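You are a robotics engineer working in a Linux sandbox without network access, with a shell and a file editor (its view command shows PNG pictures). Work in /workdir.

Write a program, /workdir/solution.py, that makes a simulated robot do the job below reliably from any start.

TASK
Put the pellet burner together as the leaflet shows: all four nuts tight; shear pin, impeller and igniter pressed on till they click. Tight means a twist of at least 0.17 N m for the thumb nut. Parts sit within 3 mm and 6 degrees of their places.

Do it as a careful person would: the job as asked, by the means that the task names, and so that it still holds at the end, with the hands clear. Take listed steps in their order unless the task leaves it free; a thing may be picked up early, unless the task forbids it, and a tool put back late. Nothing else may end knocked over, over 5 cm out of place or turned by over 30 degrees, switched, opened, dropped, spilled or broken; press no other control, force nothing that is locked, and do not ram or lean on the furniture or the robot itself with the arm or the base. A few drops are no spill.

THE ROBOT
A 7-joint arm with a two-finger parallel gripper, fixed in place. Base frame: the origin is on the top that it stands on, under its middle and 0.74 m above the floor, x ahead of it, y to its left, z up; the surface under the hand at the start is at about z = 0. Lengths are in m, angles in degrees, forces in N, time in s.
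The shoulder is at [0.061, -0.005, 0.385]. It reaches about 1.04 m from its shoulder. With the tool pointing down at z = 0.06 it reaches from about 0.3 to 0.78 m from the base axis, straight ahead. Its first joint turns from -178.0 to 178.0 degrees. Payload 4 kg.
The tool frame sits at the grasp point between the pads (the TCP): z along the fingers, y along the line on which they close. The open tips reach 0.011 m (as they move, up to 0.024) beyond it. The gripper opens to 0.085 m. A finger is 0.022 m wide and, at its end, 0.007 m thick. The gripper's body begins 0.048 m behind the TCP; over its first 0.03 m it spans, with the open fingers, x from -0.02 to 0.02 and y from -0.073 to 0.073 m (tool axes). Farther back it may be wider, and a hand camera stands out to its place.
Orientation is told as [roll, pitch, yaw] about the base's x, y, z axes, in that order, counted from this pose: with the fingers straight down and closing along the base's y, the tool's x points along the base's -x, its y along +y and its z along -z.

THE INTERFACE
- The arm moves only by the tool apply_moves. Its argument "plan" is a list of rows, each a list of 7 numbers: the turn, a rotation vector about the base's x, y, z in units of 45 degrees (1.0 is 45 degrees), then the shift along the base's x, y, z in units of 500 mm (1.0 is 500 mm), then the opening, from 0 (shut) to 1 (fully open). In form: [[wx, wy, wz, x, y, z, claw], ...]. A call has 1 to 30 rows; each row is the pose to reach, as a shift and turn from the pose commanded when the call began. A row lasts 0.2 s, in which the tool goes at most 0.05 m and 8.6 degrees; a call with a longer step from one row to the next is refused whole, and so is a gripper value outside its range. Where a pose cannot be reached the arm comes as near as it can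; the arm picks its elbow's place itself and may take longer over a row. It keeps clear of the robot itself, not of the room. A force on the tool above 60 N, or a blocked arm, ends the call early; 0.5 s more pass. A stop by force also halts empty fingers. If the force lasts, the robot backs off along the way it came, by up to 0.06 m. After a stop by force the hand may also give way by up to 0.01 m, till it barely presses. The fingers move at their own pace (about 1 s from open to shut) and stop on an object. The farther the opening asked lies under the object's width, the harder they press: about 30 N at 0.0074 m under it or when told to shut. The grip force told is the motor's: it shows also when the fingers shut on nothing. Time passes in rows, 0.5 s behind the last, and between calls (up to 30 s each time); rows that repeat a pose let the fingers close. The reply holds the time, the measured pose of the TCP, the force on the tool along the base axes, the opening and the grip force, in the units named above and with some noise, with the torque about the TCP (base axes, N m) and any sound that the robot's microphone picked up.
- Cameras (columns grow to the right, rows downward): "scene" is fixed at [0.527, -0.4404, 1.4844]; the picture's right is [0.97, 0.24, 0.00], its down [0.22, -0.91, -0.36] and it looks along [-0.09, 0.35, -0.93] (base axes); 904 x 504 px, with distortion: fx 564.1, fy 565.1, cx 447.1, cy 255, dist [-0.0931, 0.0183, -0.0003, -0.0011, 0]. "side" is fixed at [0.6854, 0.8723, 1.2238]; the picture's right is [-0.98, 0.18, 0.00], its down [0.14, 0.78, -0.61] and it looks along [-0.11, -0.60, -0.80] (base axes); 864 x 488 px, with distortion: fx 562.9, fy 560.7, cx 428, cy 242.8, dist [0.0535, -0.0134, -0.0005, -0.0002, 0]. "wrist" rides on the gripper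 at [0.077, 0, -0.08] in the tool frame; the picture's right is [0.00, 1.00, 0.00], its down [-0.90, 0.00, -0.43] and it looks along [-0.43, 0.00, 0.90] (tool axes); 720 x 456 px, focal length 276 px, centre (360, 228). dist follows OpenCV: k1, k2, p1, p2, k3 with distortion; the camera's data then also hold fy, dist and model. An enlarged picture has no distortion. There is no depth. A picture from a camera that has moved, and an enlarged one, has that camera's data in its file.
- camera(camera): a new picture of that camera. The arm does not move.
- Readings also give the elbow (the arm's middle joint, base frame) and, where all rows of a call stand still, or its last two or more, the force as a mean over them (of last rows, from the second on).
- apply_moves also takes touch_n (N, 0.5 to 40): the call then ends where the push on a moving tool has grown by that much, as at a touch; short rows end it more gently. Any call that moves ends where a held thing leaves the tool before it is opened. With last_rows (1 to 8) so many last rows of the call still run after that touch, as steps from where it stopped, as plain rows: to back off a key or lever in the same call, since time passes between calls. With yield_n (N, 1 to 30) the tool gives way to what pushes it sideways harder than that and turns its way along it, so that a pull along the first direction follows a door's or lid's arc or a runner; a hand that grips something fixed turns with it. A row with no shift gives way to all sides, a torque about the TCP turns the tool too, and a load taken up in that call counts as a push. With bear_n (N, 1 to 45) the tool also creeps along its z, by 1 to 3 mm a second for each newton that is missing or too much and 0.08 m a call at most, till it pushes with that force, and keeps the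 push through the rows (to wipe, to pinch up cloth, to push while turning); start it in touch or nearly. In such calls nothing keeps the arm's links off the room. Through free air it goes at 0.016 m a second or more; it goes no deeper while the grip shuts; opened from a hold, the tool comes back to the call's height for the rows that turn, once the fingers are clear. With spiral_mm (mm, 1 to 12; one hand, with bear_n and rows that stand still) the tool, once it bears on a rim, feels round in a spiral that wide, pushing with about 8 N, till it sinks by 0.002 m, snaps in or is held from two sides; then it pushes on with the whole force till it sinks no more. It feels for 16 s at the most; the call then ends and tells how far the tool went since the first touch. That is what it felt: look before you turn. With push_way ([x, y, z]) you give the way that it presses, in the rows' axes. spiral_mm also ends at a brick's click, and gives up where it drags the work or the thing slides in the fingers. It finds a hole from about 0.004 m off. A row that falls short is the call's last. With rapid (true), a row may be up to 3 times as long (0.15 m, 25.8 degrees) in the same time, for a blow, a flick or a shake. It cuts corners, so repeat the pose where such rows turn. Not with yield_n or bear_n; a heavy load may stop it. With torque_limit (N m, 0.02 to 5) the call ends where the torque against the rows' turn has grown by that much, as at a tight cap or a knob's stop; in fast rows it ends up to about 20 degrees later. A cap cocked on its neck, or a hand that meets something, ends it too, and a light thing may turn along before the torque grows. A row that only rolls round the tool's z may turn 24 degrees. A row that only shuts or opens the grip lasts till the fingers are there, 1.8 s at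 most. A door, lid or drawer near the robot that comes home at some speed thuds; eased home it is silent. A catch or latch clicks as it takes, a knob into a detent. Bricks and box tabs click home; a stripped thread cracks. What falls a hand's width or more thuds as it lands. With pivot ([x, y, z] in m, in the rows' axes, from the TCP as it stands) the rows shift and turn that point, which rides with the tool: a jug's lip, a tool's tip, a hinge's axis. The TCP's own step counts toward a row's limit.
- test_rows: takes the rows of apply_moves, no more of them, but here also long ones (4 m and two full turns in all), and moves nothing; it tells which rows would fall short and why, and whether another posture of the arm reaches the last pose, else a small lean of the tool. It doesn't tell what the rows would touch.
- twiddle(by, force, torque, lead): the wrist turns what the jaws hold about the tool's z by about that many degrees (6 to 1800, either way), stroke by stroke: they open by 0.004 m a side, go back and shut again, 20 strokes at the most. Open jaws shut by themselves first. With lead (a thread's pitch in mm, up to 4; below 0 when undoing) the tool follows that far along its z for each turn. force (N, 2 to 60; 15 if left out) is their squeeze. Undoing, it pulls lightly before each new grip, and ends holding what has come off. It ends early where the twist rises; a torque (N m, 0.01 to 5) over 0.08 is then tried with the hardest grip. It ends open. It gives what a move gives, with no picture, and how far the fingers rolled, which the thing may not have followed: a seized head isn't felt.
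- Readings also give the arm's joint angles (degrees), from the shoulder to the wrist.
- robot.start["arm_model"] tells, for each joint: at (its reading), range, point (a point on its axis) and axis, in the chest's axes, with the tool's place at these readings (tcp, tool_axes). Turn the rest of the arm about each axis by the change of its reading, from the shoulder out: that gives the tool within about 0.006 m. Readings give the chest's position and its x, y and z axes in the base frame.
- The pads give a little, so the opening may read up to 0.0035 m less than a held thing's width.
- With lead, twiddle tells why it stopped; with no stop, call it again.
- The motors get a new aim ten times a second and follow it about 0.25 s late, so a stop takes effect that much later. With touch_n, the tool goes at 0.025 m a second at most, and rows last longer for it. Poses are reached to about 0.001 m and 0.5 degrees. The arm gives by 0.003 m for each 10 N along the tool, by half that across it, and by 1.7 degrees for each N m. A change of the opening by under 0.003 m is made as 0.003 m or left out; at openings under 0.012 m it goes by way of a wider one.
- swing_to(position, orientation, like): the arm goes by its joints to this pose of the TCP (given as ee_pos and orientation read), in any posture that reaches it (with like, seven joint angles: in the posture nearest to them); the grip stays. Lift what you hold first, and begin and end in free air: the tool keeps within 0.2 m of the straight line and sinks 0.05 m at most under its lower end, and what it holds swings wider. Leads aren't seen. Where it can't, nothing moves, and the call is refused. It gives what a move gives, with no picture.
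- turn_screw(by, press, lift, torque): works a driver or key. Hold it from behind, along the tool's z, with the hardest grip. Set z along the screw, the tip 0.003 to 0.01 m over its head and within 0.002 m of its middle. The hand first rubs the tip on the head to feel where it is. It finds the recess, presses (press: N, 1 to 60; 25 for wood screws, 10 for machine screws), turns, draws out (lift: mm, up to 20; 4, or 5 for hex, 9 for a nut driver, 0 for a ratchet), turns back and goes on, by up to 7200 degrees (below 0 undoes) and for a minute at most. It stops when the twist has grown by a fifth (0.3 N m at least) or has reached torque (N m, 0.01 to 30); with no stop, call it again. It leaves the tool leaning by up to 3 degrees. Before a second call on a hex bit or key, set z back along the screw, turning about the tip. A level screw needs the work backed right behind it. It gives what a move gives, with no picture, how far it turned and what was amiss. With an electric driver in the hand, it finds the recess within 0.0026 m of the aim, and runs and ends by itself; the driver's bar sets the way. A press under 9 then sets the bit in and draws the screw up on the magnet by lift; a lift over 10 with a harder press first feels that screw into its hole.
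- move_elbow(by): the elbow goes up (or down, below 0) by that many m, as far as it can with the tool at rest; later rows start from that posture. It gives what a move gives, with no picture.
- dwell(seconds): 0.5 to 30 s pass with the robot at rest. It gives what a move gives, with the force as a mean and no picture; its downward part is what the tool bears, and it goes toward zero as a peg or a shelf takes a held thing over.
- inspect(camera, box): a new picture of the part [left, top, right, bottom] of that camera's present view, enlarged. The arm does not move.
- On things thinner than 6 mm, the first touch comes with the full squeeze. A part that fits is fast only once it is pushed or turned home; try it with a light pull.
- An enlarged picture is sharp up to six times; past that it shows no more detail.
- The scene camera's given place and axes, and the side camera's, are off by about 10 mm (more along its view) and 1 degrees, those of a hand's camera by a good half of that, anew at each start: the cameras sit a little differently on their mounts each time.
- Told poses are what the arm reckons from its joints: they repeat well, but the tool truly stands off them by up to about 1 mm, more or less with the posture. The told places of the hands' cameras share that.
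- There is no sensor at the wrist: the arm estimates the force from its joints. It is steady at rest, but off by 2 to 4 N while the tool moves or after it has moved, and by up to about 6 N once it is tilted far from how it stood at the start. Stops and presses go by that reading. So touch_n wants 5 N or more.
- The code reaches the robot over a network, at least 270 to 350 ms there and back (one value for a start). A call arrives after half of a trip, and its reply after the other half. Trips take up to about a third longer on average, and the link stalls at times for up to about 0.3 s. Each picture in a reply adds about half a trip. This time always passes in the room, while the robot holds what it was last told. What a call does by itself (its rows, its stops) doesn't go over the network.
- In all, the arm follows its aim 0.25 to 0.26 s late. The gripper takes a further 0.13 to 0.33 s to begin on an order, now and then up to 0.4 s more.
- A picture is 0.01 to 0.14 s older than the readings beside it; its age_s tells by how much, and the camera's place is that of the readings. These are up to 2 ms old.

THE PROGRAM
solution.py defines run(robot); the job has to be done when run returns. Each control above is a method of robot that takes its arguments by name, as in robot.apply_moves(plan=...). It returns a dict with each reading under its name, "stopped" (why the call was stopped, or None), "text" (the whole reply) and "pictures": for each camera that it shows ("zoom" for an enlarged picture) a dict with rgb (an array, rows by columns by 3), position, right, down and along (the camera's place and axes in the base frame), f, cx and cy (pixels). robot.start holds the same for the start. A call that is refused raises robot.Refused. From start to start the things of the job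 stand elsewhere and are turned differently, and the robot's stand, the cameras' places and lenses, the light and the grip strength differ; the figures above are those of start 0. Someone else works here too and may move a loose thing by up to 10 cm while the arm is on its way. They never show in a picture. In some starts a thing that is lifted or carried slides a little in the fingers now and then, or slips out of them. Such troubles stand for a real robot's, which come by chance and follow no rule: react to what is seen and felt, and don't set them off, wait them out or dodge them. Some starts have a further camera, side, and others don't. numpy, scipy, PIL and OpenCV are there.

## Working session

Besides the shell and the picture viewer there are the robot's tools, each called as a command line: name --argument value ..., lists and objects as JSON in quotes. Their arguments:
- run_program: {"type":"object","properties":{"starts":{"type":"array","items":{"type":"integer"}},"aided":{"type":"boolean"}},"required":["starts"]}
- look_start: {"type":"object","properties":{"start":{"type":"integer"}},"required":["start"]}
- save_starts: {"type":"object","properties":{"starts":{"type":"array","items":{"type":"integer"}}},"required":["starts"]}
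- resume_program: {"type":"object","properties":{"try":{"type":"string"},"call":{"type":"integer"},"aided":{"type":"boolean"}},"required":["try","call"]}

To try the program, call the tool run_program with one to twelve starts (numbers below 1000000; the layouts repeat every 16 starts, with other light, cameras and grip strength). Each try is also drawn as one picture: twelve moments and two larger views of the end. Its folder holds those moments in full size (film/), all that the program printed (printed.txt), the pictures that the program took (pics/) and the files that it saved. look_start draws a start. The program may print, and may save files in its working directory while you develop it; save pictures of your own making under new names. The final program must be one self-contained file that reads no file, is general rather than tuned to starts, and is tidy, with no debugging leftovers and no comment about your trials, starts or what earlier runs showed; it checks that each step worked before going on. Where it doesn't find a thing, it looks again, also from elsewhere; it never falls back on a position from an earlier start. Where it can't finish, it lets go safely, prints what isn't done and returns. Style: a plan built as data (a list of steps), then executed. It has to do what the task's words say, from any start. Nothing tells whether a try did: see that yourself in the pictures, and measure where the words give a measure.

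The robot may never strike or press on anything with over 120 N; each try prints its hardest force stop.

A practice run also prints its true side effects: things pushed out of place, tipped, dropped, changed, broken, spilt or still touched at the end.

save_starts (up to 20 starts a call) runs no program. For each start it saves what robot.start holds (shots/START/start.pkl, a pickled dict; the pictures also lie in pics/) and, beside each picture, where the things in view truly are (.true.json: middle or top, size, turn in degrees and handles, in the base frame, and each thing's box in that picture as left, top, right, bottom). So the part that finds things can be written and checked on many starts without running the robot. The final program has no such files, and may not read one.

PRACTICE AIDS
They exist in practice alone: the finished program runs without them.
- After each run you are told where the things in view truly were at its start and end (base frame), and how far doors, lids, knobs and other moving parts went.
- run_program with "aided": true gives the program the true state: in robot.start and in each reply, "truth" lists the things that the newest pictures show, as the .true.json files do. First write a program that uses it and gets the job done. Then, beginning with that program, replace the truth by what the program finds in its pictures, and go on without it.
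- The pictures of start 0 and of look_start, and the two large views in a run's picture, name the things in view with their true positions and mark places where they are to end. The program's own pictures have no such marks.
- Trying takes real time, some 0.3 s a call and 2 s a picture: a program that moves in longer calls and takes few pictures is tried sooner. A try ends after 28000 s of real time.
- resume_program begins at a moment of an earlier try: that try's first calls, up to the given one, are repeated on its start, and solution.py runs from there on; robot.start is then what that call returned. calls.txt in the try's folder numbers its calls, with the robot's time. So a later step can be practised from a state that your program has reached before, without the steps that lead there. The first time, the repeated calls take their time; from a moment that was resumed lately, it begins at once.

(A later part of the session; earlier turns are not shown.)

```bash
cd /workdir; cat src/e_arm.py; cat src/f_bench.py
```

```text
# ---------------------------------------------------------------- the arm

FINGERS_DOWN = np.diag([-1.0, 1.0, -1.0])
FULL_OPENING = 0.085
WRIST_LENGTH, UPPER_ARM, FOREARM, ARM_RADIUS = 0.3095, 0.4208, 0.3144, 0.055
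NEAREST, FARTHEST = 0.2455, 0.727     # from the shoulder to the wrist


class Trouble(Exception):
    """Something did not go as meant; the step is taken up anew."""


class Kinematics:
    """The arm with its elbow up."""

    def __init__(self, start):
        model, chest = start['arm_model'], np.array(start['chest position'])
        self.at = np.array(model['at'])
        self.points, self.axes = np.array(model['point']) + chest, unit(model['axis'])
        self.tool = pose(np.array(model['tcp']) + chest, Rotation.from_matrix(np.array(model['tool_axes']).T).as_matrix())
        self.shoulder = np.r_[self.points[0, :2], self.points[1, 2]]

    def forward(self, joints):
        """The tool's pose, and a point on each joint's axis with its direction."""
        R, t, points, axes = np.eye(3), np.zeros(3), np.zeros((7, 3)), np.zeros((7, 3))
        for j in range(7):
            points[j], axes[j] = R @ self.points[j] + t, R @ self.axes[j]
            R = R @ turn(self.axes[j] * (joints[j] - self.at[j]))
            t = points[j] - R @ self.points[j]
        return pose(t, R) @ self.tool, points, axes

    def bearing(self, point):
        return np.degrees(np.arctan2(point[1] - self.shoulder[1], point[0] - self.shoulder[0]))

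    def stretch(self, T):
        """Distance from the shoulder to the wrist."""
        return np.linalg.norm(T[:3, 3] - WRIST_LENGTH * T[:3, 2] - self.shoulder)

    def posture(self, T):
        """Joint angles for this tool pose, or for the nearest one within reach; the joints' ranges are not heeded."""
        wrist = T[:3, 3] - WRIST_LENGTH * T[:3, 2]
        a, b, d = UPPER_ARM, FOREARM, np.clip(self.stretch(T), 0.2, 0.73)
        lean = np.arccos(unit(wrist - self.shoulder)[2]) - np.arccos((a * a + d * d - b * b) / (2 * a * d))
        elbow = np.pi - np.arccos((a * a + b * b - d * d) / (2 * a * b))
        joints = np.array([self.bearing(wrist), np.degrees(lean), 0, np.degrees(elbow), 0, 0, 0])
        M = self.forward(joints)[0][:3, :3].T @ T[:3, :3]
        joints[4:] = -np.degrees([np.arctan2(-M[1, 2], -M[0, 2]), -np.arccos(np.clip(M[2, 2], -1, 1)),
                                  np.arctan2(-M[2, 1], M[2, 0])])
        return joints

    def strain(self, T):
        """How near this tool pose takes the arm to its limits: 0 at ease, inf beyond them."""
        d = self.stretch(T)
        if not NEAREST < d < FARTHEST:
            return np.inf
        q = np.abs(self.posture(T))
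        if q[0] > 150 or q[4] > 100 or not 5 < q[5] < 110 or q[6] > 165:
            return np.inf
        excess = [(NEAREST + 0.018 - d) / 0.01, (d - FARTHEST + 0.03) / 0.018, (q[4] - 45) / 40, (13 - q[5]) / 6,
                  (q[6] - 115) / 32]
        return q[6] / 400 + (np.maximum(excess, 0) ** 2).sum()

    def lift_strain(self, T):
        """The strain at this pose and on the way straight up from it."""
        below = self.shoulder[2] - (T[2, 3] - WRIST_LENGTH * T[2, 2])
        return max(self.strain(T), self.strain(shifted(T, np.clip(below, 0, 0.1) * UP)))

    def way(self, A, B):
        """Tool poses from A to B as all joints turn evenly."""
        first, last = self.posture(A), self.posture(B)
        count = int(np.abs((last - first) / [3, 3, 3, 3, 8, 8, 12]).max()) + 2
        return [A, *(self.forward(joints)[0] for joints in np.linspace(first, last, count)[1:-1]), B]

    def within_reach(self, T):
        """The pose moved in or out until the arm reaches it."""
        outward = heading(self.bearing(T[:3, 3] - WRIST_LENGTH * T[:3, 2]))
        for _ in range(40):
            d = self.stretch(T)
            T = shifted(T, outward * 0.005 * (int(d < NEAREST) - int(d > FARTHEST)))
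        return T


def hand_pose(place, camera_side, lean=0.0):
    """The tool at place, fingers down, its camera on the side of that heading, the fingers leaning towards it."""
    return pose(place, turn([0, 0, camera_side + 180]) @ turn([0, lean, 0]) @ FINGERS_DOWN)


def between(A, B, share):
    return pose(A[:3, 3] + share * (B[:3, 3] - A[:3, 3]), turn(share * turn_of(B @ inverse(A))) @ A[:3, :3])


def strides(path, step, angle):
    """Poses along a path, evenly spaced so that no stride is longer than step or angle."""
    costs = [max(apart(A, B) / step, angle_between(A, B) / angle, 1e-6) for A, B in zip(path, path[1:])]
    ends = np.cumsum(costs)
    marks = np.linspace(0, ends[-1], int(np.ceil(ends[-1])) + 1)[1:]
    legs = np.minimum(np.searchsorted(ends, marks), len(costs) - 1)
    return [between(path[k], path[k + 1], 1 - (ends[k] - mark) / costs[k]) for k, mark in zip(legs, marks)]


class Arm:
    """Moves and readings, in the frame of the wrist camera's told poses."""

    def __init__(self, robot):
        self.robot, self.kinematics = robot, Kinematics(robot.start)
        self.mount, self.offset, self.opening = np.eye(4), np.zeros(3), robot.start['grip_width']
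        self.told = ''
        self.note(robot.start)

    def note(self, reply):
        rotation = Rotation.from_euler('xyz', reply['orientation'], degrees=True).as_matrix() @ FINGERS_DOWN
        self.aim = self.tool = pose(np.array(reply['ee_pos']) + self.offset, rotation)
        self.reply, self.stopped, self.joints = reply, reply['stopped'], np.array(reply['joint angles'])
        self.width, self.force = reply['grip_width'], np.array(reply['force'])
        self.told += reply['text'].lower()
        return reply

    def was_told(self, *words):
        """Whether a reply has held one of these words since told was last emptied."""
        return any(word in self.told for word in words)

    def call(self, control, **arguments):
        try:
            return self.note(getattr(self.robot, control)(**arguments))
        except self.robot.Refused as refusal:
            raise Trouble(f'{control} was refused: {refusal}')

    def send(self, poses, **options):
        """One call through these poses.  The commanded pose is not told, so it is kept track of as aim."""
        share = float(np.clip(self.opening / FULL_OPENING, 0, 1))
        turns = [turn_of(T @ inverse(self.aim)) for T in poses]
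        rows = [[*map(float, w / 45), *map(float, (T[:3, 3] - self.aim[:3, 3]) / 0.5), share] for w, T in zip(turns, poses)]
        self.call('apply_moves', plan=rows, **options)
        self.aimed_at(poses[-1])

    def aimed_at(self, T):
        if not self.stopped and apart(self.tool, T) < 1.5 * MM:
            self.aim = between(T, self.tool, 0.2)

    def follow(self, path, step=0.045, angle=8.0, **options):
        """Goes along the poses of a path; False if the move was stopped."""
        poses = strides([self.aim, *path], step, angle)
        while poses:
            turned = [angle_between(self.aim, T) > 160 for T in poses[:30]]
            count = turned.index(True) if any(turned) else len(turned)
            self.send(poses[:count], **options)
            if self.stopped:
                return False
            poses = strides([self.aim, *poses[count:]], step * 1.05, angle * 1.05) if poses[count:] else []
        return True

    def go(self, path, **options):
        if not self.follow(path, **options):
            raise Trouble(f'a move was stopped: {self.stopped}')

    def swing(self, T):
        """Goes by the joints, into the posture with the elbow up."""
        angles = Rotation.from_matrix(T[:3, :3] @ FINGERS_DOWN).as_euler('xyz', degrees=True)
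        try:
            self.note(self.robot.swing_to(position=(T[:3, 3] - self.offset).tolist(), orientation=angles.tolist(),
                                          like=self.kinematics.posture(T).tolist()))
        except self.robot.Refused:
            self.follow(self.kinematics.way(self.aim, T)[1:])
        if self.stopped:
            raise Trouble(f'a swing was stopped: {self.stopped}')

    def grip(self, opening):
        self.opening = opening
        self.send([self.aim])

    def view(self, picture):
        view = View(picture, self.mount, self.width)
        change = 0.3 * (view.tool[:3, 3] - self.tool[:3, 3])
        self.offset, self.tool, self.aim = self.offset + change, shifted(self.tool, change), shifted(self.aim, change)
        return view

    def enlarged(self, low, high):
        return self.robot.inspect(camera='wrist', box=[float(v) for v in (*low, *high)])['pictures']['zoom']

    def look(self, points=None, margin=0.0):
        """A wrist picture, enlarged round the given points if there are any."""
        if points is not None:
            camera = Camera(self.tool @ WRIST_CAMERA, self.mount, self.width)
            uv, room = camera.project(points), margin / np.maximum(camera.local(points)[:, 2:], 0.02) * WRIST_F
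            low, high = np.clip((uv - room).min(0), 0, WRIST_SIZE), np.clip((uv + room).max(0), 0, WRIST_SIZE)
            half = WRIST_SIZE / min(5.0, (WRIST_SIZE / np.maximum(high - low, 1)).min()) / 2
            if half[0] < 0.43 * WRIST_SIZE[0]:
                middle = np.clip((low + high) / 2, half, WRIST_SIZE - half)
                return self.view(self.enlarged(middle - half, middle + half))
        return self.view(self.robot.camera(camera='wrist')['pictures']['wrist'])

    def panorama(self):
        """The whole wrist picture at twice its size, put together from four enlargements."""
        half = WRIST_SIZE / 2
        tiles = [[self.enlarged(half * (x, y), half * (x + 1, y + 1)) for x in (0, 1)] for y in (0, 1)]
        return self.view({**tiles[0][0], 'rgb': np.vstack([np.hstack([tile['rgb'] for tile in row]) for row in tiles])})
# ---------------------------------------------------------------- what is where, and what the arm would touch

@dataclass(eq=False)
class Thing:
    kind: Kind
    pose: np.ndarray
    score: float = 1.0
    seated: np.ndarray = None      # its pose on the chassis once it is fitted

    @property
    def body(self):
        return self.kind.model, self.pose

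    @property
    def middle(self):
        return apply(self.pose, self.kind.model.middle)

    @property
    def corners(self):
        return apply(self.pose, self.kind.model.wire)


CORNER_PICKS = np.array(list(itertools.product((0, 1), (2, 3), (4, 5))))


def gap(boxes, frame, bodies, most):
    """The least distance, up to most, from boxes (rows of x0, x1, y0, y1, z0, z1 in frame) to (model, pose) pairs."""
    low, high = boxes[:, 0::2], boxes[:, 1::2]
    outer_low, outer_high = low.min(0) - most, high.max(0) + most
    corners, back = boxes[:, CORNER_PICKS].reshape(-1, 3), inverse(frame)
    for model, T in bodies:
        M = back @ T
        middle = apply(M, model.middle)
        if np.linalg.norm(middle - np.clip(middle, outer_low, outer_high)) > model.radius:
            continue
        most = min(most, model.distance(apply(inverse(M), corners)).min())
        points = apply(M, model.wire)
        points = points[np.all((points > outer_low) & (points < outer_high), axis=1)][:, None]
        if len(points):
            over = np.maximum(low - points, points - high)
            most = min(most, (np.linalg.norm(np.maximum(over, 0), axis=2) + np.minimum(over.max(2), 0)).min())
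    return most


def bounds(model):
    return np.stack([model.wire.min(0), model.wire.max(0)], 1).reshape(1, 6)


class Bench:
    def __init__(self, kinematics, chassis):
        self.kinematics, self.chassis, self.leaflet, self.things = kinematics, chassis, None, []

    def named(self, name, fitted=False):
        return [thing for thing in self.things if thing.kind.name == name and (thing.seated is not None) == fitted]

    def loose(self):
        return [thing for thing in self.things if thing.seated is None]

    def place_chassis(self, T):
        self.chassis = T
        for thing in self.things:
            if thing.seated is not None:
                thing.pose = T @ thing.seated

    def furniture(self):
        return [(CHASSIS, self.chassis), (BASE, np.eye(4))] + [(LEAFLET, self.leaflet)] * (self.leaflet is not None)

    def bodies(self, but=()):
        return self.furniture() + [thing.body for thing in self.things if thing not in but]

    def obstacles(self, but=()):
        handles = [(MUG_HANDLE, mug.pose) for mug in self.named('mug')]
        return self.bodies(but) + handles + [(ROOM, self.chassis)]

    def spots(self, step):
        """Places on the table within the arm's reach."""
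        spots = apply(self.chassis, grid(0.64, 0.43, 0, step=step) + [0, 0.012, -DECK * MM]) * [1, 1, 0]
        return spots[np.linalg.norm(spots - self.kinematics.shoulder, axis=1) < 1.08]

    def hand_gap(self, tool, opening, but=(), most=0.008):
        return gap(hand_boxes(opening) * MM, tool, self.obstacles(but), most)

    def arm_gap(self, tool):
        """How far the upper arm and the forearm stay from what is tall."""
        joints = self.kinematics.forward(self.kinematics.posture(tool))[1]
        points = dotted(joints[[1, 3]], joints[[3, 5]], 0.02)
        tall = [(ROOM, self.chassis), (MAST, np.eye(4))] + self.furniture()[2:]
        return min(model.distance(apply(inverse(T), points)).min() for model, T in tall) - ARM_RADIUS


# ---------------------------------------------------------------- choosing a hold

LEANS = np.unique(np.outer([1, -1], [0, 2, 5, 8, 12, 16, *range(20, 60, 5), *range(60, 181, 10)]))
PAD_HALF_WIDTH = 11.0
STROKE_PLAY = 0.009  # by which the fingers open between two strokes on a nut
STEEPEST = 0.56      # cosine of the farthest that the fingers may lean from straight down


@dataclass
class Hold:
    """The tool's pose in a part's frame before and after the pads shut, and the width of the part there."""
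    coming: np.ndarray
    tool: np.ndarray
    width: float
    cost: float = 0.0


def tool_tilt(T):
    return 180 - tilt_of(T)


def pad_place(grip, lean, height, down):
    """How far aside and how deep (mm) the pads go, their tips above the ground and the part's lowest free place."""
    aside, sine, cosine = np.array([0, -4, 4, -7, 7, -9, 9]), np.sin(np.radians(lean)), np.cos(np.radians(lean))
    needed = grip.span * abs(sine)
    depth = height - PAD_HALF_WIDTH * abs(down[0]) + aside * down[0] - abs(down[1]) * (grip.width / 2 + 12)
    depth = np.minimum(depth / down[2], max(grip.depth, needed))
    if abs(lean) <= 45 or grip.span:
        corner = PAD_HALF_WIDTH * abs(sine) + aside * sine
        depth = np.minimum(depth, (max(grip.depth, needed) - corner) / max(abs(cosine), 0.1))
        depth[depth * abs(cosine) + corner < needed - 1] = 0
    best = np.argmax(np.minimum(depth, 5) + 0.2 * depth - 0.25 * abs(aside))
    return aside[best], depth[best]


def possible_holds(thing, rolled):
    """The holds that come square on to the thing, or those that come rolled."""
    ground, holds = thing.corners[:, 2].min(), []
    for grip in thing.kind.grips:
        rolls = [roll for roll in range(-grip.roll, grip.roll + 1, 6) if bool(roll) == rolled]
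        for frame, side, slide, roll in itertools.product(grip.frames, grip.headings, grip.slides, rolls):
            centre, leaning = (grip.centre + slide * heading(side + 90)) * MM, turn(roll * heading(side + 90))
            upward = (thing.pose @ frame)[2, :3] @ leaning
            height = (apply(thing.pose @ frame, centre)[2] - ground) / MM - 1.9
            for lean in LEANS[abs(LEANS) <= grip.lean] if abs(upward @ heading(side)) < 0.75 else ():
                square_on = hand_pose(centre, side + 90, lean)[:3, :3]
                down = -upward @ square_on
                aside, depth = pad_place(grip, lean, height, down) if down[2] > STEEPEST else (0, 0)
                if depth > 0.8:
                    reach = pose([-aside * MM, 0, depth * MM - tip_reach(grip.width * MM)])
                    coming, tool = (frame @ pose(centre, R) @ reach for R in (leaning @ square_on, square_on))
                    cost = (min(abs(lean), 180 - abs(lean)) + tool_tilt(thing.pose @ coming)) / 24 + abs(roll) / 6
                    holds.append(Hold(coming, tool, grip.width * MM, grip.cost + cost + abs(slide) / 25))
    return holds


def backed(tool, distance):
    return shifted(tool, -distance * tool[:3, 2])


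def hover_over(thing, tool):
    """The tool drawn back along its fingers until it has the thing in full view."""
    reach = (thing.corners - tool[:3, 3]) @ tool[:3, 2]
    return backed(tool, max(0.06, 0.045 - reach.min()))


def pick_cost(bench, thing, hold, margin=0.8 * MM):
    """What speaks against taking the thing with this hold, and the opening to come with."""
    tool = thing.pose @ hold.coming
    hover = hover_over(thing, tool)
    cost = max(map(bench.kinematics.lift_strain, (tool, hover)))
    if np.isfinite(cost) and bench.arm_gap(tool) > 0.01:
        if gap(hand_boxes(hold.width + 3 * MM) * MM, thing.pose @ hold.tool, [thing.body], MM) < margin - MM:
            return np.inf, None
        for extra, play in enumerate((7, 4.5, 2.5, 1.2)):
            opening = min(hold.width + 2 * (play + angle_between(hold.coming, hold.tool) * hold.width * 5) * MM, FULL_OPENING)
            least = bench.hand_gap(tool, opening, [thing])
            if least > margin and gap(hand_boxes(opening) * MM, tool, [thing.body], MM) > margin - 0.3 * MM:
                way = min(bench.hand_gap(between(tool, hover, share), opening, [thing]) for share in (0.25, 0.5, 0.75, 1))
                if way > margin + max(3.2 - 1.5 * extra, 0) * MM:
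                    return cost + (0, 0.7, 2.5, 8)[extra] + max(0, 5 - way / MM) / 4, opening
    return np.inf, None


def set_cost(bench, thing, tool, width):
    """What speaks against letting go of the thing with the tool there, and the opening for it."""
    kinematics, coming = bench.kinematics, [shifted(tool, height * UP) for height in (0, 0.012, 0.03, 0.06)]
    cost = max(kinematics.lift_strain(tool), kinematics.strain(backed(tool, 0.045)), kinematics.strain(coming[-1]))
    if np.isfinite(cost) and bench.arm_gap(tool) > 0.01:
        down = min(bench.hand_gap(T, width, [thing]) for T in coming)
        for extra, play in enumerate((5, 2.5) if down > 0.5 * MM else ()):
            opening = min(width + 2 * play * MM, FULL_OPENING)
            least = min(down, *(bench.hand_gap(backed(tool, back), opening, [thing]) for back in (0, 0.015, 0.04)))
            if least > (1.2 - 0.7 * extra) * MM:
                return cost + 0.7 * extra + max(0, 4 - least / MM) ** 2 / 7, opening
    return np.inf, None


def cheapest(options, further_cost, best=None):
    """Of (cost, option) pairs, the (cost, option, detail) that is cheapest with its further cost, unless best is."""
    for cost, option in sorted(options, key=lambda pair: pair[0]):
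        if best and cost >= best[0]:
            break
        more, detail = further_cost(option)
        if cost + more < (best[0] if best else np.inf):
            best = (cost + more, option, detail)
    return best


def best_rest(kind, hold):
    """How a part that is held so is best let go on the table, to lie as nearly upright as can be; and the cost of that."""
    hand = apply(hold.tool, (hand_boxes(hold.width + 0.01) * MM)[:, CORNER_PICKS].reshape(-1, 3))
    options = []
    for rest in kind.rests:
        T = min((rest @ alike for alike in kind.alike), key=lambda T: tool_tilt(T @ hold.tool))
        short = max(0.0, tool_tilt(T @ hold.tool) - 50)
        T = pose(rotation=turn(short * unit(np.cross(UP, (T @ hold.tool)[:3, 2])))) @ T
        T = shifted(T, -apply(T, kind.model.middle) * [1, 1, 0] - apply(T, kind.model.wire)[:, 2].min() * UP)
        fall = max(0.0, 1.0 - apply(T, hand)[:, 2].min() / MM)
        if short < (42 if 45 < tilt_of(rest) < 135 else 3) and fall < 8:
            cost = tilt_of(rest) / 5 + tool_tilt(T @ hold.tool) / 12 + short / 4 + fall
            options.append((cost, shifted(T, fall * MM * UP), short + fall < 1))
    return min(options, key=lambda option: option[0], default=(np.inf, None, False))


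def crowding(bench, thing, spots):
    """What speaks against having the thing at each of these spots of the table."""
    others = bench.obstacles([thing])[:-1]
    free = np.min([other.distance(apply(inverse(T), spots + 0.004 * UP)) for other, T in others], 0)
    edge = np.min([0.65, 0.42] - np.abs(apply(inverse(bench.chassis), spots)[:, :2]), axis=1)
    radius = np.linalg.norm((spots - bench.kinematics.shoulder)[:, :2], axis=1)
    return np.abs(radius - 0.48) / 0.15 + np.maximum(thing.kind.model.radius + 0.07 - np.minimum(free, edge - 0.04), 0) / 0.02


def free_round(bench, thing, T):
    """How far the thing, at pose T, would be from everything but the table."""
    return gap(bounds(thing.kind.model), shifted(T, 2 * MM * UP), bench.obstacles([thing])[:-1], 0.02)


def parking_place(bench, thing, hold, rest, next_holds):
    """A pose like rest on the table, clear of everything and in easy reach, from where the thing can be taken with one
    of the next holds, if there are any; and the opening to let go with."""
    spots = bench.spots(0.03)
    costs = crowding(bench, thing, spots) + np.linalg.norm(spots - thing.middle, axis=1)
    options = [(costs[k], pose(spots[k], yaw=yaw) @ rest) for k in np.argsort(costs)[:80:2] for yaw in range(0, 360, 30)]

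    def cost_of(T):
        cost, opening = set_cost(bench, thing, T @ hold.tool, hold.width)
        if np.isinf(cost) or free_round(bench, thing, T) < 0.015:
            return np.inf, None
        thing.pose = T
        taken = any(pick_cost(bench, thing, other)[0] < 2 for other in next_holds)
        return cost + 5 * (bool(next_holds) and not taken), opening

    best = cheapest(options, cost_of)
    if best is None:
        raise Trouble(f'there is no room to lay the {thing.kind.name} down')
    return best[1:]


# ---------------------------------------------------------------- working with the finger tips

def fingertip_poses(bench, point):
    """Poses of the shut hand with the lowest edge of its tips at the point, and what speaks against each."""
    bearing = bench.kinematics.bearing(point)
    for side, lean in itertools.product(range(-120, 121, 30), (0, -6, -12, -20, -30, 12, 25)):
        tool = hand_pose(point, bearing + side, lean) @ pose([np.sign(lean) * PAD_HALF_WIDTH * MM, 0, -tip_reach(0)])
        yield abs(lean) / 10 + bench.kinematics.lift_strain(tool), tool


def best_push(bench, thing):
    """The tool's pose at the start of a push that takes the thing to a freer place, and the shift of that push."""
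    options, low = [], thing.corners[:, 2].min()
    for angle, length in itertools.product(range(0, 360, 20), (0.035, 0.07)):
        way = heading(angle)
        gaps = [free_round(bench, thing, shifted(thing.pose, share * length * way)) for share in (0.35, 0.7, 1)]
        if min(gaps) > 0 and gaps[-1] > 5 * MM:
            behind = thing.middle + (((thing.corners - thing.middle) @ way).min() - 0.018) * way
            crowded = crowding(bench, thing, (thing.middle + length * way)[None] * [1, 1, 0])[0]
            for cost, tool in fingertip_poses(bench, np.r_[behind[:2], low + 4 * MM]):
                options.append((crowded + cost / 2, (tool, (length + 0.006) * way)))

    def cost_of(option):
        tool, shift = option
        coming = min(bench.hand_gap(backed(tool, distance), 0) for distance in (0, 0.02, 0.04, 0.08))
        clear = coming > 2 * MM and min(bench.hand_gap(shifted(tool, share * shift), 0, [thing]) for share in (0.5, 1)) > 2 * MM
        return bench.kinematics.strain(shifted(tool, shift)) if clear and bench.arm_gap(tool) > 0.01 else np.inf, None

    best = cheapest(options, cost_of)
    if best is None:
        raise Trouble(f'the {thing.kind.name} can be neither held nor pushed')
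    return best[1]


def best_stroke(bench, nut):
    """The poses of the tool along the longest clockwise stroke that it can give the nut."""
    grip = nut.kind.grips[0]
    head, best = apply(nut.pose, np.array(grip.centre) * MM), (0, None)
    for lean, side in itertools.product(range(0, 30, 4), (0, -30, 30, -60, 60)):
        reach = pose([0, 0, 6 * MM - tip_reach(grip.width * MM)])
        arc = [hand_pose(head, bench.kinematics.bearing(head) + side + angle, -lean) @ reach for angle in range(75, -76, -15)]
        if 10 - lean / 4 > best[0]:
            free = [max(map(bench.kinematics.strain, (T, backed(T, 0.03)))) < 2.5
                    and bench.hand_gap(shifted(T, -7 * MM * UP), grip.width * MM + STROKE_PLAY, [nut]) > 2 * MM for T in arc]
            for good, run in itertools.groupby(zip(free, arc), key=lambda pair: pair[0]):
                poses = [T for _, T in run]
                if good and len(poses) > 2 and len(poses) - 1 - lean / 4 > best[0]:
                    best = (len(poses) - 1 - lean / 4, poses[:len(poses) - 1 + len(poses) % 2])
    if best[1] is None:
        raise Trouble('there is no room to turn the nut')
    return best[1]
```

```bash
cd /workdir; cat src/g_hand.py; cat src/h_scout.py
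```

```text
# ---------------------------------------------------------------- moving among the things

LOOSE_HEIGHT = 0.105     # no loose thing is taller
TRAVEL_ROOM = 0.02
SNAG = 16.0              # N by which a lift may grow heavier


def raised(T, height):
    return shifted(T, max(0.0, height - T[2, 3]) * UP)


class Hand(Arm):
    """The arm with the bench round it and the thing that it carries (load, at in_hand in the tool's frame)."""

    def __init__(self, robot):
        self.bench = self.load = self.in_hand = self.load_width = None
        super().__init__(robot)

    def note(self, reply):
        super().note(reply)
        if self.load:
            self.load.pose = self.tool @ self.in_hand
        return reply

    def holds(self):
        return self.reply['grip_force'] > 5 and -5 * MM < self.width - self.load_width < 9 * MM

    def hold(self):
        return Hold(None, inverse(self.in_hand), self.load_width)

    def room(self, tool):
        """How far the arm, the hand and its load stay from everything else with the tool there."""
        bench, load = self.bench, self.load
        gaps = [bench.hand_gap(tool, self.width, [load], TRAVEL_ROOM), bench.arm_gap(tool)]
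        if load:
            gaps.append(gap(bounds(load.kind.model), tool @ self.in_hand, bench.obstacles([load]), TRAVEL_ROOM))
        return min(gaps)

    def hang(self, tool):
        """How far the hand and its load reach below the tool point."""
        points = (hand_boxes(self.width) * MM)[:, CORNER_PICKS].reshape(-1, 3)
        if self.load:
            points = np.vstack([points, apply(self.in_hand, self.load.kind.model.corners)])
        return -(points @ tool[2, :3]).min()

    def route(self, goal):
        """The lowest way that passes over everything: poses to rise through, to swing through and to come down through."""
        kinematics, routes = self.kinematics, []
        heights = LOOSE_HEIGHT + max(self.hang(self.aim), self.hang(goal)) + np.array([0, 0.03, 0.06, 0.09, 0.13, 0.17, 0.22, 0.28])
        for outward, height in itertools.product((0, -0.12, 0.1, -0.25), heights):
            tops = [kinematics.within_reach(raised(T, height)) for T in (self.aim, goal)]
            ends = [kinematics.within_reach(shifted(T, outward * heading(kinematics.bearing(T[:3, 3])))) for T in tops]
            way = kinematics.way(*ends)
            aside = [T for top, end in zip(tops, ends) if outward for T in strides([end, top], 0.03, 90)]
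            least = min(map(self.room, way + aside))
            if outward or min(T[2, 3] - self.hang(T) for T in way) < LOOSE_HEIGHT - 0.015:
                least = min(least, TRAVEL_ROOM / 2)
            legs = int(abs(kinematics.posture(way[-1])[0] - kinematics.posture(way[0])[0]) / 65) + 1
            swings = [way[k] for k in np.linspace(0, len(way) - 1, legs + 1).astype(int)[1:]]
            routes.append((least, [tops[0], ends[0]], swings, tops[1]))
            if least >= (TRAVEL_ROOM / 2 if outward else TRAVEL_ROOM):
                break
        least, *legs = max(routes, key=lambda route: route[0])
        if least < 2 * MM:
            raise Trouble('there is no free way')
        return legs

    def travel(self, goal, **options):
        """Goes up, over and down to the goal; the options hold for the way down."""
        if np.linalg.norm((goal - self.aim)[:2, 3]) > 0.02 or angle_between(goal, self.aim) > 12:
            rise, swings, top = self.route(goal)
            if apart(rise[-1], self.aim) > 2 * MM:
                self.go([raised(self.aim, min(rise[0][2, 3], self.aim[2, 3] + 0.06)), *rise])
            for T in swings:
                self.swing(T)
            if apart(self.aim, goal) > 0.04:
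                self.go([top, raised(goal, min(top[2, 3], goal[2, 3] + 0.035))])
        self.go([goal], **options)

    def lift_off(self):
        """Lifts the load clear of where it lies; from under the robot's plate it is drawn out sideways.
        False if it is caught on something."""
        if self.room(self.aim) >= TRAVEL_ROOM:
            return True
        rises, model = [z * UP for z in np.arange(0.008, 0.11, 0.015)], self.load.kind.model
        path = [shifted(self.aim, rises[3])]

        def room(aside):
            poses = [shifted(self.aim, aside + rise) for rise in rises]
            reached = np.isfinite(self.kinematics.strain(poses[0]))
            return min(map(self.room, poses[1:])) + self.room(poses[0]) + self.room(between(self.aim, poses[0], 0.6)) + reached

        if min(gap(bounds(model), shifted(self.load.pose, rise), [(BASE, np.eye(4))], 0.01) for rise in rises) < 5 * MM:
            aside = max((length * heading(angle) for length in (0.03, 0.06) for angle in range(0, 360, 30)), key=room)
            path = [shifted(self.aim, shift) for shift in (rises[0], rises[0] + aside, rises[3] + aside)]
        return self.follow(path, step=0.005, touch_n=SNAG)

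    def settle(self, T):
        """Takes out what the tool stands beside T."""
        for _ in range(3):
            miss = (T[:3, 3] - self.tool[:3, 3]) * [1, 1, 0]
            if np.linalg.norm(miss) > 0.4 * MM:
                self.go([shifted(self.aim, 0.55 * miss)])

    def viewpoint(self, place, distance, attempt=0):
        """A free tool pose whose camera looks at place from about that far; each attempt is from another side."""
        options, bearing = [], self.kinematics.bearing(place)
        for side, lean, extra in itertools.product(range(-90, 91, 30), (25.5, 12, 0, 40), (0, 0.06, 0.13)):
            T = hand_pose([0, 0, 0], bearing + side, lean)
            camera = T @ WRIST_CAMERA
            wanted = shifted(T, place - (distance + extra) * camera[:3, 2] - camera[:3, 3])
            T = self.kinematics.within_reach(raised(wanted, LOOSE_HEIGHT + 0.03))
            cost = abs(side - (0, 60, -60)[attempt % 3]) / 90 + abs(lean - 25.5) / 30 + (extra + apart(T, wanted)) / 0.05
            options.append((cost + self.kinematics.strain(T), T))
        best = cheapest(options, lambda T: (0 if self.room(T) >= TRAVEL_ROOM else np.inf, None))
        if best is None:
            raise Trouble('there is nowhere to look from')
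        return best[1]
# ---------------------------------------------------------------- looking

SURE, LIKELY, POSSIBLE = 0.8, 0.55, 0.3      # scores of a match
STATION_HEIGHT = 0.48


def overlap(one, other):
    """Whether two things would take up the same room."""
    if np.linalg.norm(one.middle - other.middle) > one.kind.model.radius + other.kind.model.radius:
        return False
    if {one.kind.name, other.kind.name} in ({'auger', 'rest'}, {'stand', 'pin'}, {'stand', 'igniter'}):
        return False
    outlines = [cv2.convexHull(np.float32(thing.corners[:, :2] / MM)) for thing in (one, other)]
    return cv2.intersectConvexConvex(*outlines)[0] > 0.3 * min(map(cv2.contourArea, outlines))


def variants(kind, T):
    """The turns that a thing may have which was found at pose T: one on its side is easily mistaken end for end."""
    centre = apply(T, np.array(kind.balance or (0, 0, 0)) * MM)
    if kind.rolls:
        return [turned(T @ pose(rotation=turn([roll, 0, 0])), yaw * UP, centre) for roll in range(0, 360, 45) for yaw in range(-9, 10, 3)]
    yaws = range(0, 360, 6) if 20 < tilt_of(T) < 160 else (0, -4, 4, -8, 8) if kind.period else (0,)
    return [turned(T, yaw * UP, centre) for yaw in yaws]


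def screwed(kind, T):
    """All poses of the auger on the line of pose T, either way round, but for a shift along it."""
    centre = pose(np.array(kind.balance) * MM)
    return [T @ centre @ pose(rotation=turn([roll, 0, 0])) @ pose(yaw=flip) @ inverse(centre)
            for flip in (0, 180) for roll in range(0, 360, 10)]


class Scout:
    """Finds the chassis and the things round it, and keeps their poses true."""

    def __init__(self, hand):
        self.hand, self.kinematics = hand, hand.kinematics
        self.bench, self.leads, self.stations, self.in_stand = None, [], [], set(IN_STAND)

    def station(self, bearing, radius, lean=25.5):
        return hand_pose(self.kinematics.shoulder * [1, 1, 0] + radius * heading(bearing) + STATION_HEIGHT * UP, bearing, lean)

    def set_up(self):
        """Finds the chassis, and from several pictures of it how the camera sits on its mount."""
        hand, first = self.hand, self.kinematics.bearing(self.hand.tool[:3, 3])
        inward = -35 if first > 0 else 35
        for T in [self.station(first + k * inward, *spot) for spot in ((0.36, 16), (0.46, 25.5)) for k in (0, 1, 2)]:
            hand.swing(T)
            hand.go([T])
            view = hand.look()
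            chassis, score = find_chassis(view)
            if score > 0.48:
                self.bench = hand.bench = Bench(self.kinematics, pose([*chassis[:2, 3], DECK * MM], yaw=yaw_of(chassis)))
                if self.calibrate([view]):
                    return
        raise Trouble('the chassis was not found')

    def calibrate(self, views):
        hand, guess = self.hand, self.bench.chassis
        bearing = self.kinematics.bearing(guess[:3, 3])
        fits = [fit_chassis(views[0], guess, 0.028)]
        for side, height in ((-100, 0.27), (0, 0.2), (100, 0.22), (50, 0.3), (-50, 0.22), (0, 0.32)):
            hand.travel(self.kinematics.within_reach(hand_pose([*guess[:2, 3], height], bearing + side)))
            view = hand.look()
            T = fit_chassis(view, guess, 0.028)
            hit, seen = match(CHASSIS, T, [view])
            if hit > 0.5 and seen > 0.55:
                views, fits = views + [view], fits + [T]
            if len(views) == 4:
                self.bench.chassis, hand.mount = calibrate(views, fits)
                return True
        return False

    def missing(self):
        counts = {kind: kind.count - sum(thing.kind is kind for thing in self.bench.things) for kind in KINDS.values()}
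        return [kind for kind, count in counts.items() if count > 0 and kind.name not in self.in_stand]

    def model_of(self, kind):
        return filled_stand(self.in_stand) if kind.name == 'stand' else kind.model

    def next_stations(self):
        """Places to look from, not used before, that together show the whole table."""
        bench, spots = self.bench, self.bench.spots(0.04) + 0.015 * UP
        spots = spots[np.min([model.distance(apply(inverse(T), spots)) for model, T in bench.furniture()], 0) > 0.015]
        options = []
        for bearing, radius, lean in itertools.product(range(-120, 121, 10), (0.3, 0.42, 0.55), (25.5, 10)):
            T = self.station(bearing, radius, lean)
            fresh = all(apart(T, used) > 0.07 for used in self.stations)
            at_ease = np.isfinite(self.kinematics.strain(T)) and self.kinematics.posture(T)[1] > -12
            if fresh and at_ease and self.hand.room(T) >= TRAVEL_ROOM:
                camera = Camera(T @ WRIST_CAMERA, self.hand.mount, FULL_OPENING)
                near = np.linalg.norm((spots - camera.eye)[:, :2], axis=1) < 0.42
                options.append((T, near & camera.inside(camera.project(spots), 25) & camera.sees(spots, bench.furniture())))
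        chosen, unseen = [], np.ones(len(spots), bool)
        while options and len(chosen) < 5:
            T, shown = max(options, key=lambda option: (option[1] & unseen).sum())
            if (shown & unseen).sum() < 8:
                break
            chosen.append(T)
            unseen &= ~shown
        self.stations += chosen
        return sorted(chosen, key=lambda T: self.kinematics.bearing(T[:3, 3]))

    def note_leads(self, view, centre, reach, fallen):
        """Notes where in the view, within reach of centre, each missing thing may lie; if it may have fallen,
        then also on its side or on the chassis."""
        bench, others = self.bench, self.bench.bodies()

        def shown(spots, cover):
            spots = spots[view.inside(view.project(spots), 5)]
            return spots[~mask_at(view.covered(cover + [view.fingers]), view.project(spots + 0.015 * UP))]

        spots = shown(bench.spots(0.004), others)
        if len(spots) < 100:
            return
        masks = colour_masks(view, spots[::len(spots) // 500 + 1])
        if fallen:
            spots = np.vstack([spots, shown(apply(bench.chassis, grid(0.18, 0.097, 0, step=0.004)), others[1:])])
        spots = spots[np.linalg.norm((spots - centre)[:, :2], axis=1) < reach]
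        for kind in self.missing():
            rests = [shifted(kind.rests[0], 3 * MM * UP)] if kind.rolls else kind.rests if fallen else kind.rests[:1]
            for rest in rests:
                found = search(kind, self.model_of(kind), rest, view, masks, spots, others)
                self.leads += [Thing(kind, T, score - tilt_of(rest) / 2000) for score, T in found if score > POSSIBLE]

    def follow_leads(self):
        """Takes the best leads for true; a doubtful one only after a closer look."""
        leads, self.leads, refuted = sorted(self.leads, key=lambda lead: -lead.score), [], []
        for lead in leads:
            doubts = [other for other in refuted if other.kind is lead.kind]
            if lead.kind not in self.missing() or any(overlap(lead, other) for other in self.bench.things + doubts):
                continue
            if lead.score < SURE and lead.kind.name in ('rest', 'mug'):
                if lead.score > LIKELY:
                    self.admit(lead)
            elif lead.score >= SURE or (len(doubts) < 3 and self.visit(lead)):
                self.admit(lead)
            else:
                refuted.append(lead)

    def admit(self, thing):
        self.bench.things.append(thing)
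        if thing.kind.name == 'stand':
            self.bench.things += [Thing(KINDS[name], thing.pose @ IN_STAND[name]) for name in sorted(self.in_stand)]

    def visit(self, thing, attempt=0):
        self.hand.travel(self.hand.viewpoint(thing.middle, 0.26, attempt))
        return self.refit(thing, self.hand.look(thing.corners, 0.02), 8 * MM) > LIKELY

    def resting_poses(self, thing, eye):
        """The poses, near its present one and on the same line of sight, in which a thing can lie at rest."""
        if thing.kind.name in self.in_stand:
            yield thing.pose
        elif not thing.kind.rolls:
            on_chassis = CHASSIS.distance((apply(inverse(self.bench.chassis), thing.middle) * [1, 1, 0])[None])[0] <= MM
            for rest in thing.kind.rests:
                up = max((thing.pose[:3, :3] @ (rest @ alike)[2, :3] for alike in thing.kind.alike), key=lambda up: up[2])
                angle, sight = np.degrees(np.arccos(min(up[2], 1))), thing.middle - eye
                if angle < 30:
                    T = turned(thing.pose, angle * unit(np.cross(up, UP)), thing.middle)
                    yield shifted(T, sight * (on_chassis * DECK * MM - apply(T, thing.kind.model.wire)[:, 2].min()) / sight[2])

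    def best_fit(self, kind, guesses, shifts, stray, view, others):
        """The best (score, pose) that comes of the guesses, each moved by one of the shifts."""
        model, trials, fits = self.model_of(kind), [], []
        for T in guesses:
            scores = scan(model, T, shifts, view, 1.2 * MM, model.radius / 20, others)
            trials.append((scores.max(), shifted(T, shifts[scores.argmax()])))
        for _, T in sorted(trials, key=lambda trial: -trial[0])[:len(trials) // 8 + 1][:8]:
            T = refine(model, T, [view], stray, (3, 2, 1.5, 1, 1), others, turn(yaw_of(T) * UP))
            hit, seen = match(model, T, [view], others)
            fits.append((hit / kind.usual * min(1, seen / 0.5), T))
        return max(fits, key=lambda fit: fit[0])

    def refit(self, thing, view, reach):
        """Fits a lying thing anew within reach of its pose, and tells how well it matches."""
        kind, shifts = thing.kind, grid(reach, reach, 0, step=1.5 * MM)
        others = self.bench.furniture() if kind.name == 'stand' else self.bench.bodies([thing])
        resting, free = spread(3, 3, 0.4, 0.4, 0.4, 4), spread(3, 3, 2, 4 + 8 * kind.rolls, 4, 4)
        fits = [self.best_fit(kind, variants(kind, T), shifts, resting, view, others) for T in self.resting_poses(thing, view.eye)]
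        score, T = max(fits, key=lambda fit: fit[0], default=(-1, None))
        if score < SURE and kind.grips:
            fit = self.best_fit(kind, variants(kind, thing.pose), shifts, free, view, others)
            score, T = fit if fit[0] > score + 0.1 else (score, T)
        if kind.rolls:
            along = grid(0.04, 0, 0, step=0.5 * MM) @ T[:3, :3].T
            score, T = max((score, T), self.best_fit(kind, screwed(kind, T), along, free, view, others), key=lambda fit: fit[0])
        thing.score, thing.pose = score, T if score > LIKELY else thing.pose
        return score

    def needed(self):
        return [kind for kind in self.missing() if kind.name not in ('rest', 'mug')]

    def survey(self, fallen=False):
        """Looks over the whole table, from new places each time, until all parts are found."""
        self.stations = []
        for attempt in range(3):
            views = []
            for T in self.next_stations():
                with contextlib.suppress(Trouble):
                    self.hand.travel(T)
                    views.append(self.hand.panorama())
            if self.bench.leaflet is None and views:
                self.bench.leaflet = find_leaflet(self.bench.chassis, views)
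            while views:
                self.note_leads(views[-1], views.pop().eye, 0.55, fallen or attempt == 2)
            self.follow_leads()
            if not self.needed():
                return
        raise Trouble('not found: ' + ', '.join(kind.name for kind in self.needed()))

    def forget(self, thing):
        """Gives a thing up for lost, with the stand and all in it if it is one of these."""
        names = self.in_stand | {'stand'}
        lost = [other for other in self.bench.things if other.kind.name in names] if thing.kind.name in names else [thing]
        self.bench.things = [other for other in self.bench.things if other not in lost]

    def look_round(self, place):
        """Finds anew what is missing or has been moved: round this place first, then everywhere."""
        place = place * [1, 1, 0]
        for attempt in range(2):
            self.hand.travel(self.hand.viewpoint(place, 0.36, attempt))
            view = self.hand.panorama()
            for thing in self.bench.loose():
                near = np.linalg.norm((thing.middle - place)[:2]) < 0.22 and thing.kind.name not in self.in_stand
                shown = view.sees(thing.corners, self.bench.bodies([thing])).mean() > 0.8
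                if near and shown and self.refit(thing, view, 4 * MM) < LIKELY:
                    self.forget(thing)
            self.note_leads(view, place, 0.3, True)
            self.leads += [Thing(KINDS[name], stand.pose @ T, POSSIBLE)
                           for stand in self.bench.named('stand') for name, T in IN_STAND.items()]
            self.follow_leads()
            if not self.needed():
                return
        self.survey(True)

    def find_again(self, thing):
        name = thing.kind.name
        if name in self.in_stand:
            self.in_stand.remove(name)
            if not self.visit(self.bench.named('stand')[0]):
                self.in_stand.add(name)
        self.forget(thing)
        self.look_round(thing.middle)

    def follow_up(self, thing):
        """Finds out from here how a thing lies that has just been let go or pushed, and looks for it if it is gone."""
        if self.refit(thing, self.hand.look(thing.corners, 0.02), 12 * MM) < LIKELY:
            self.find_again(thing)
```

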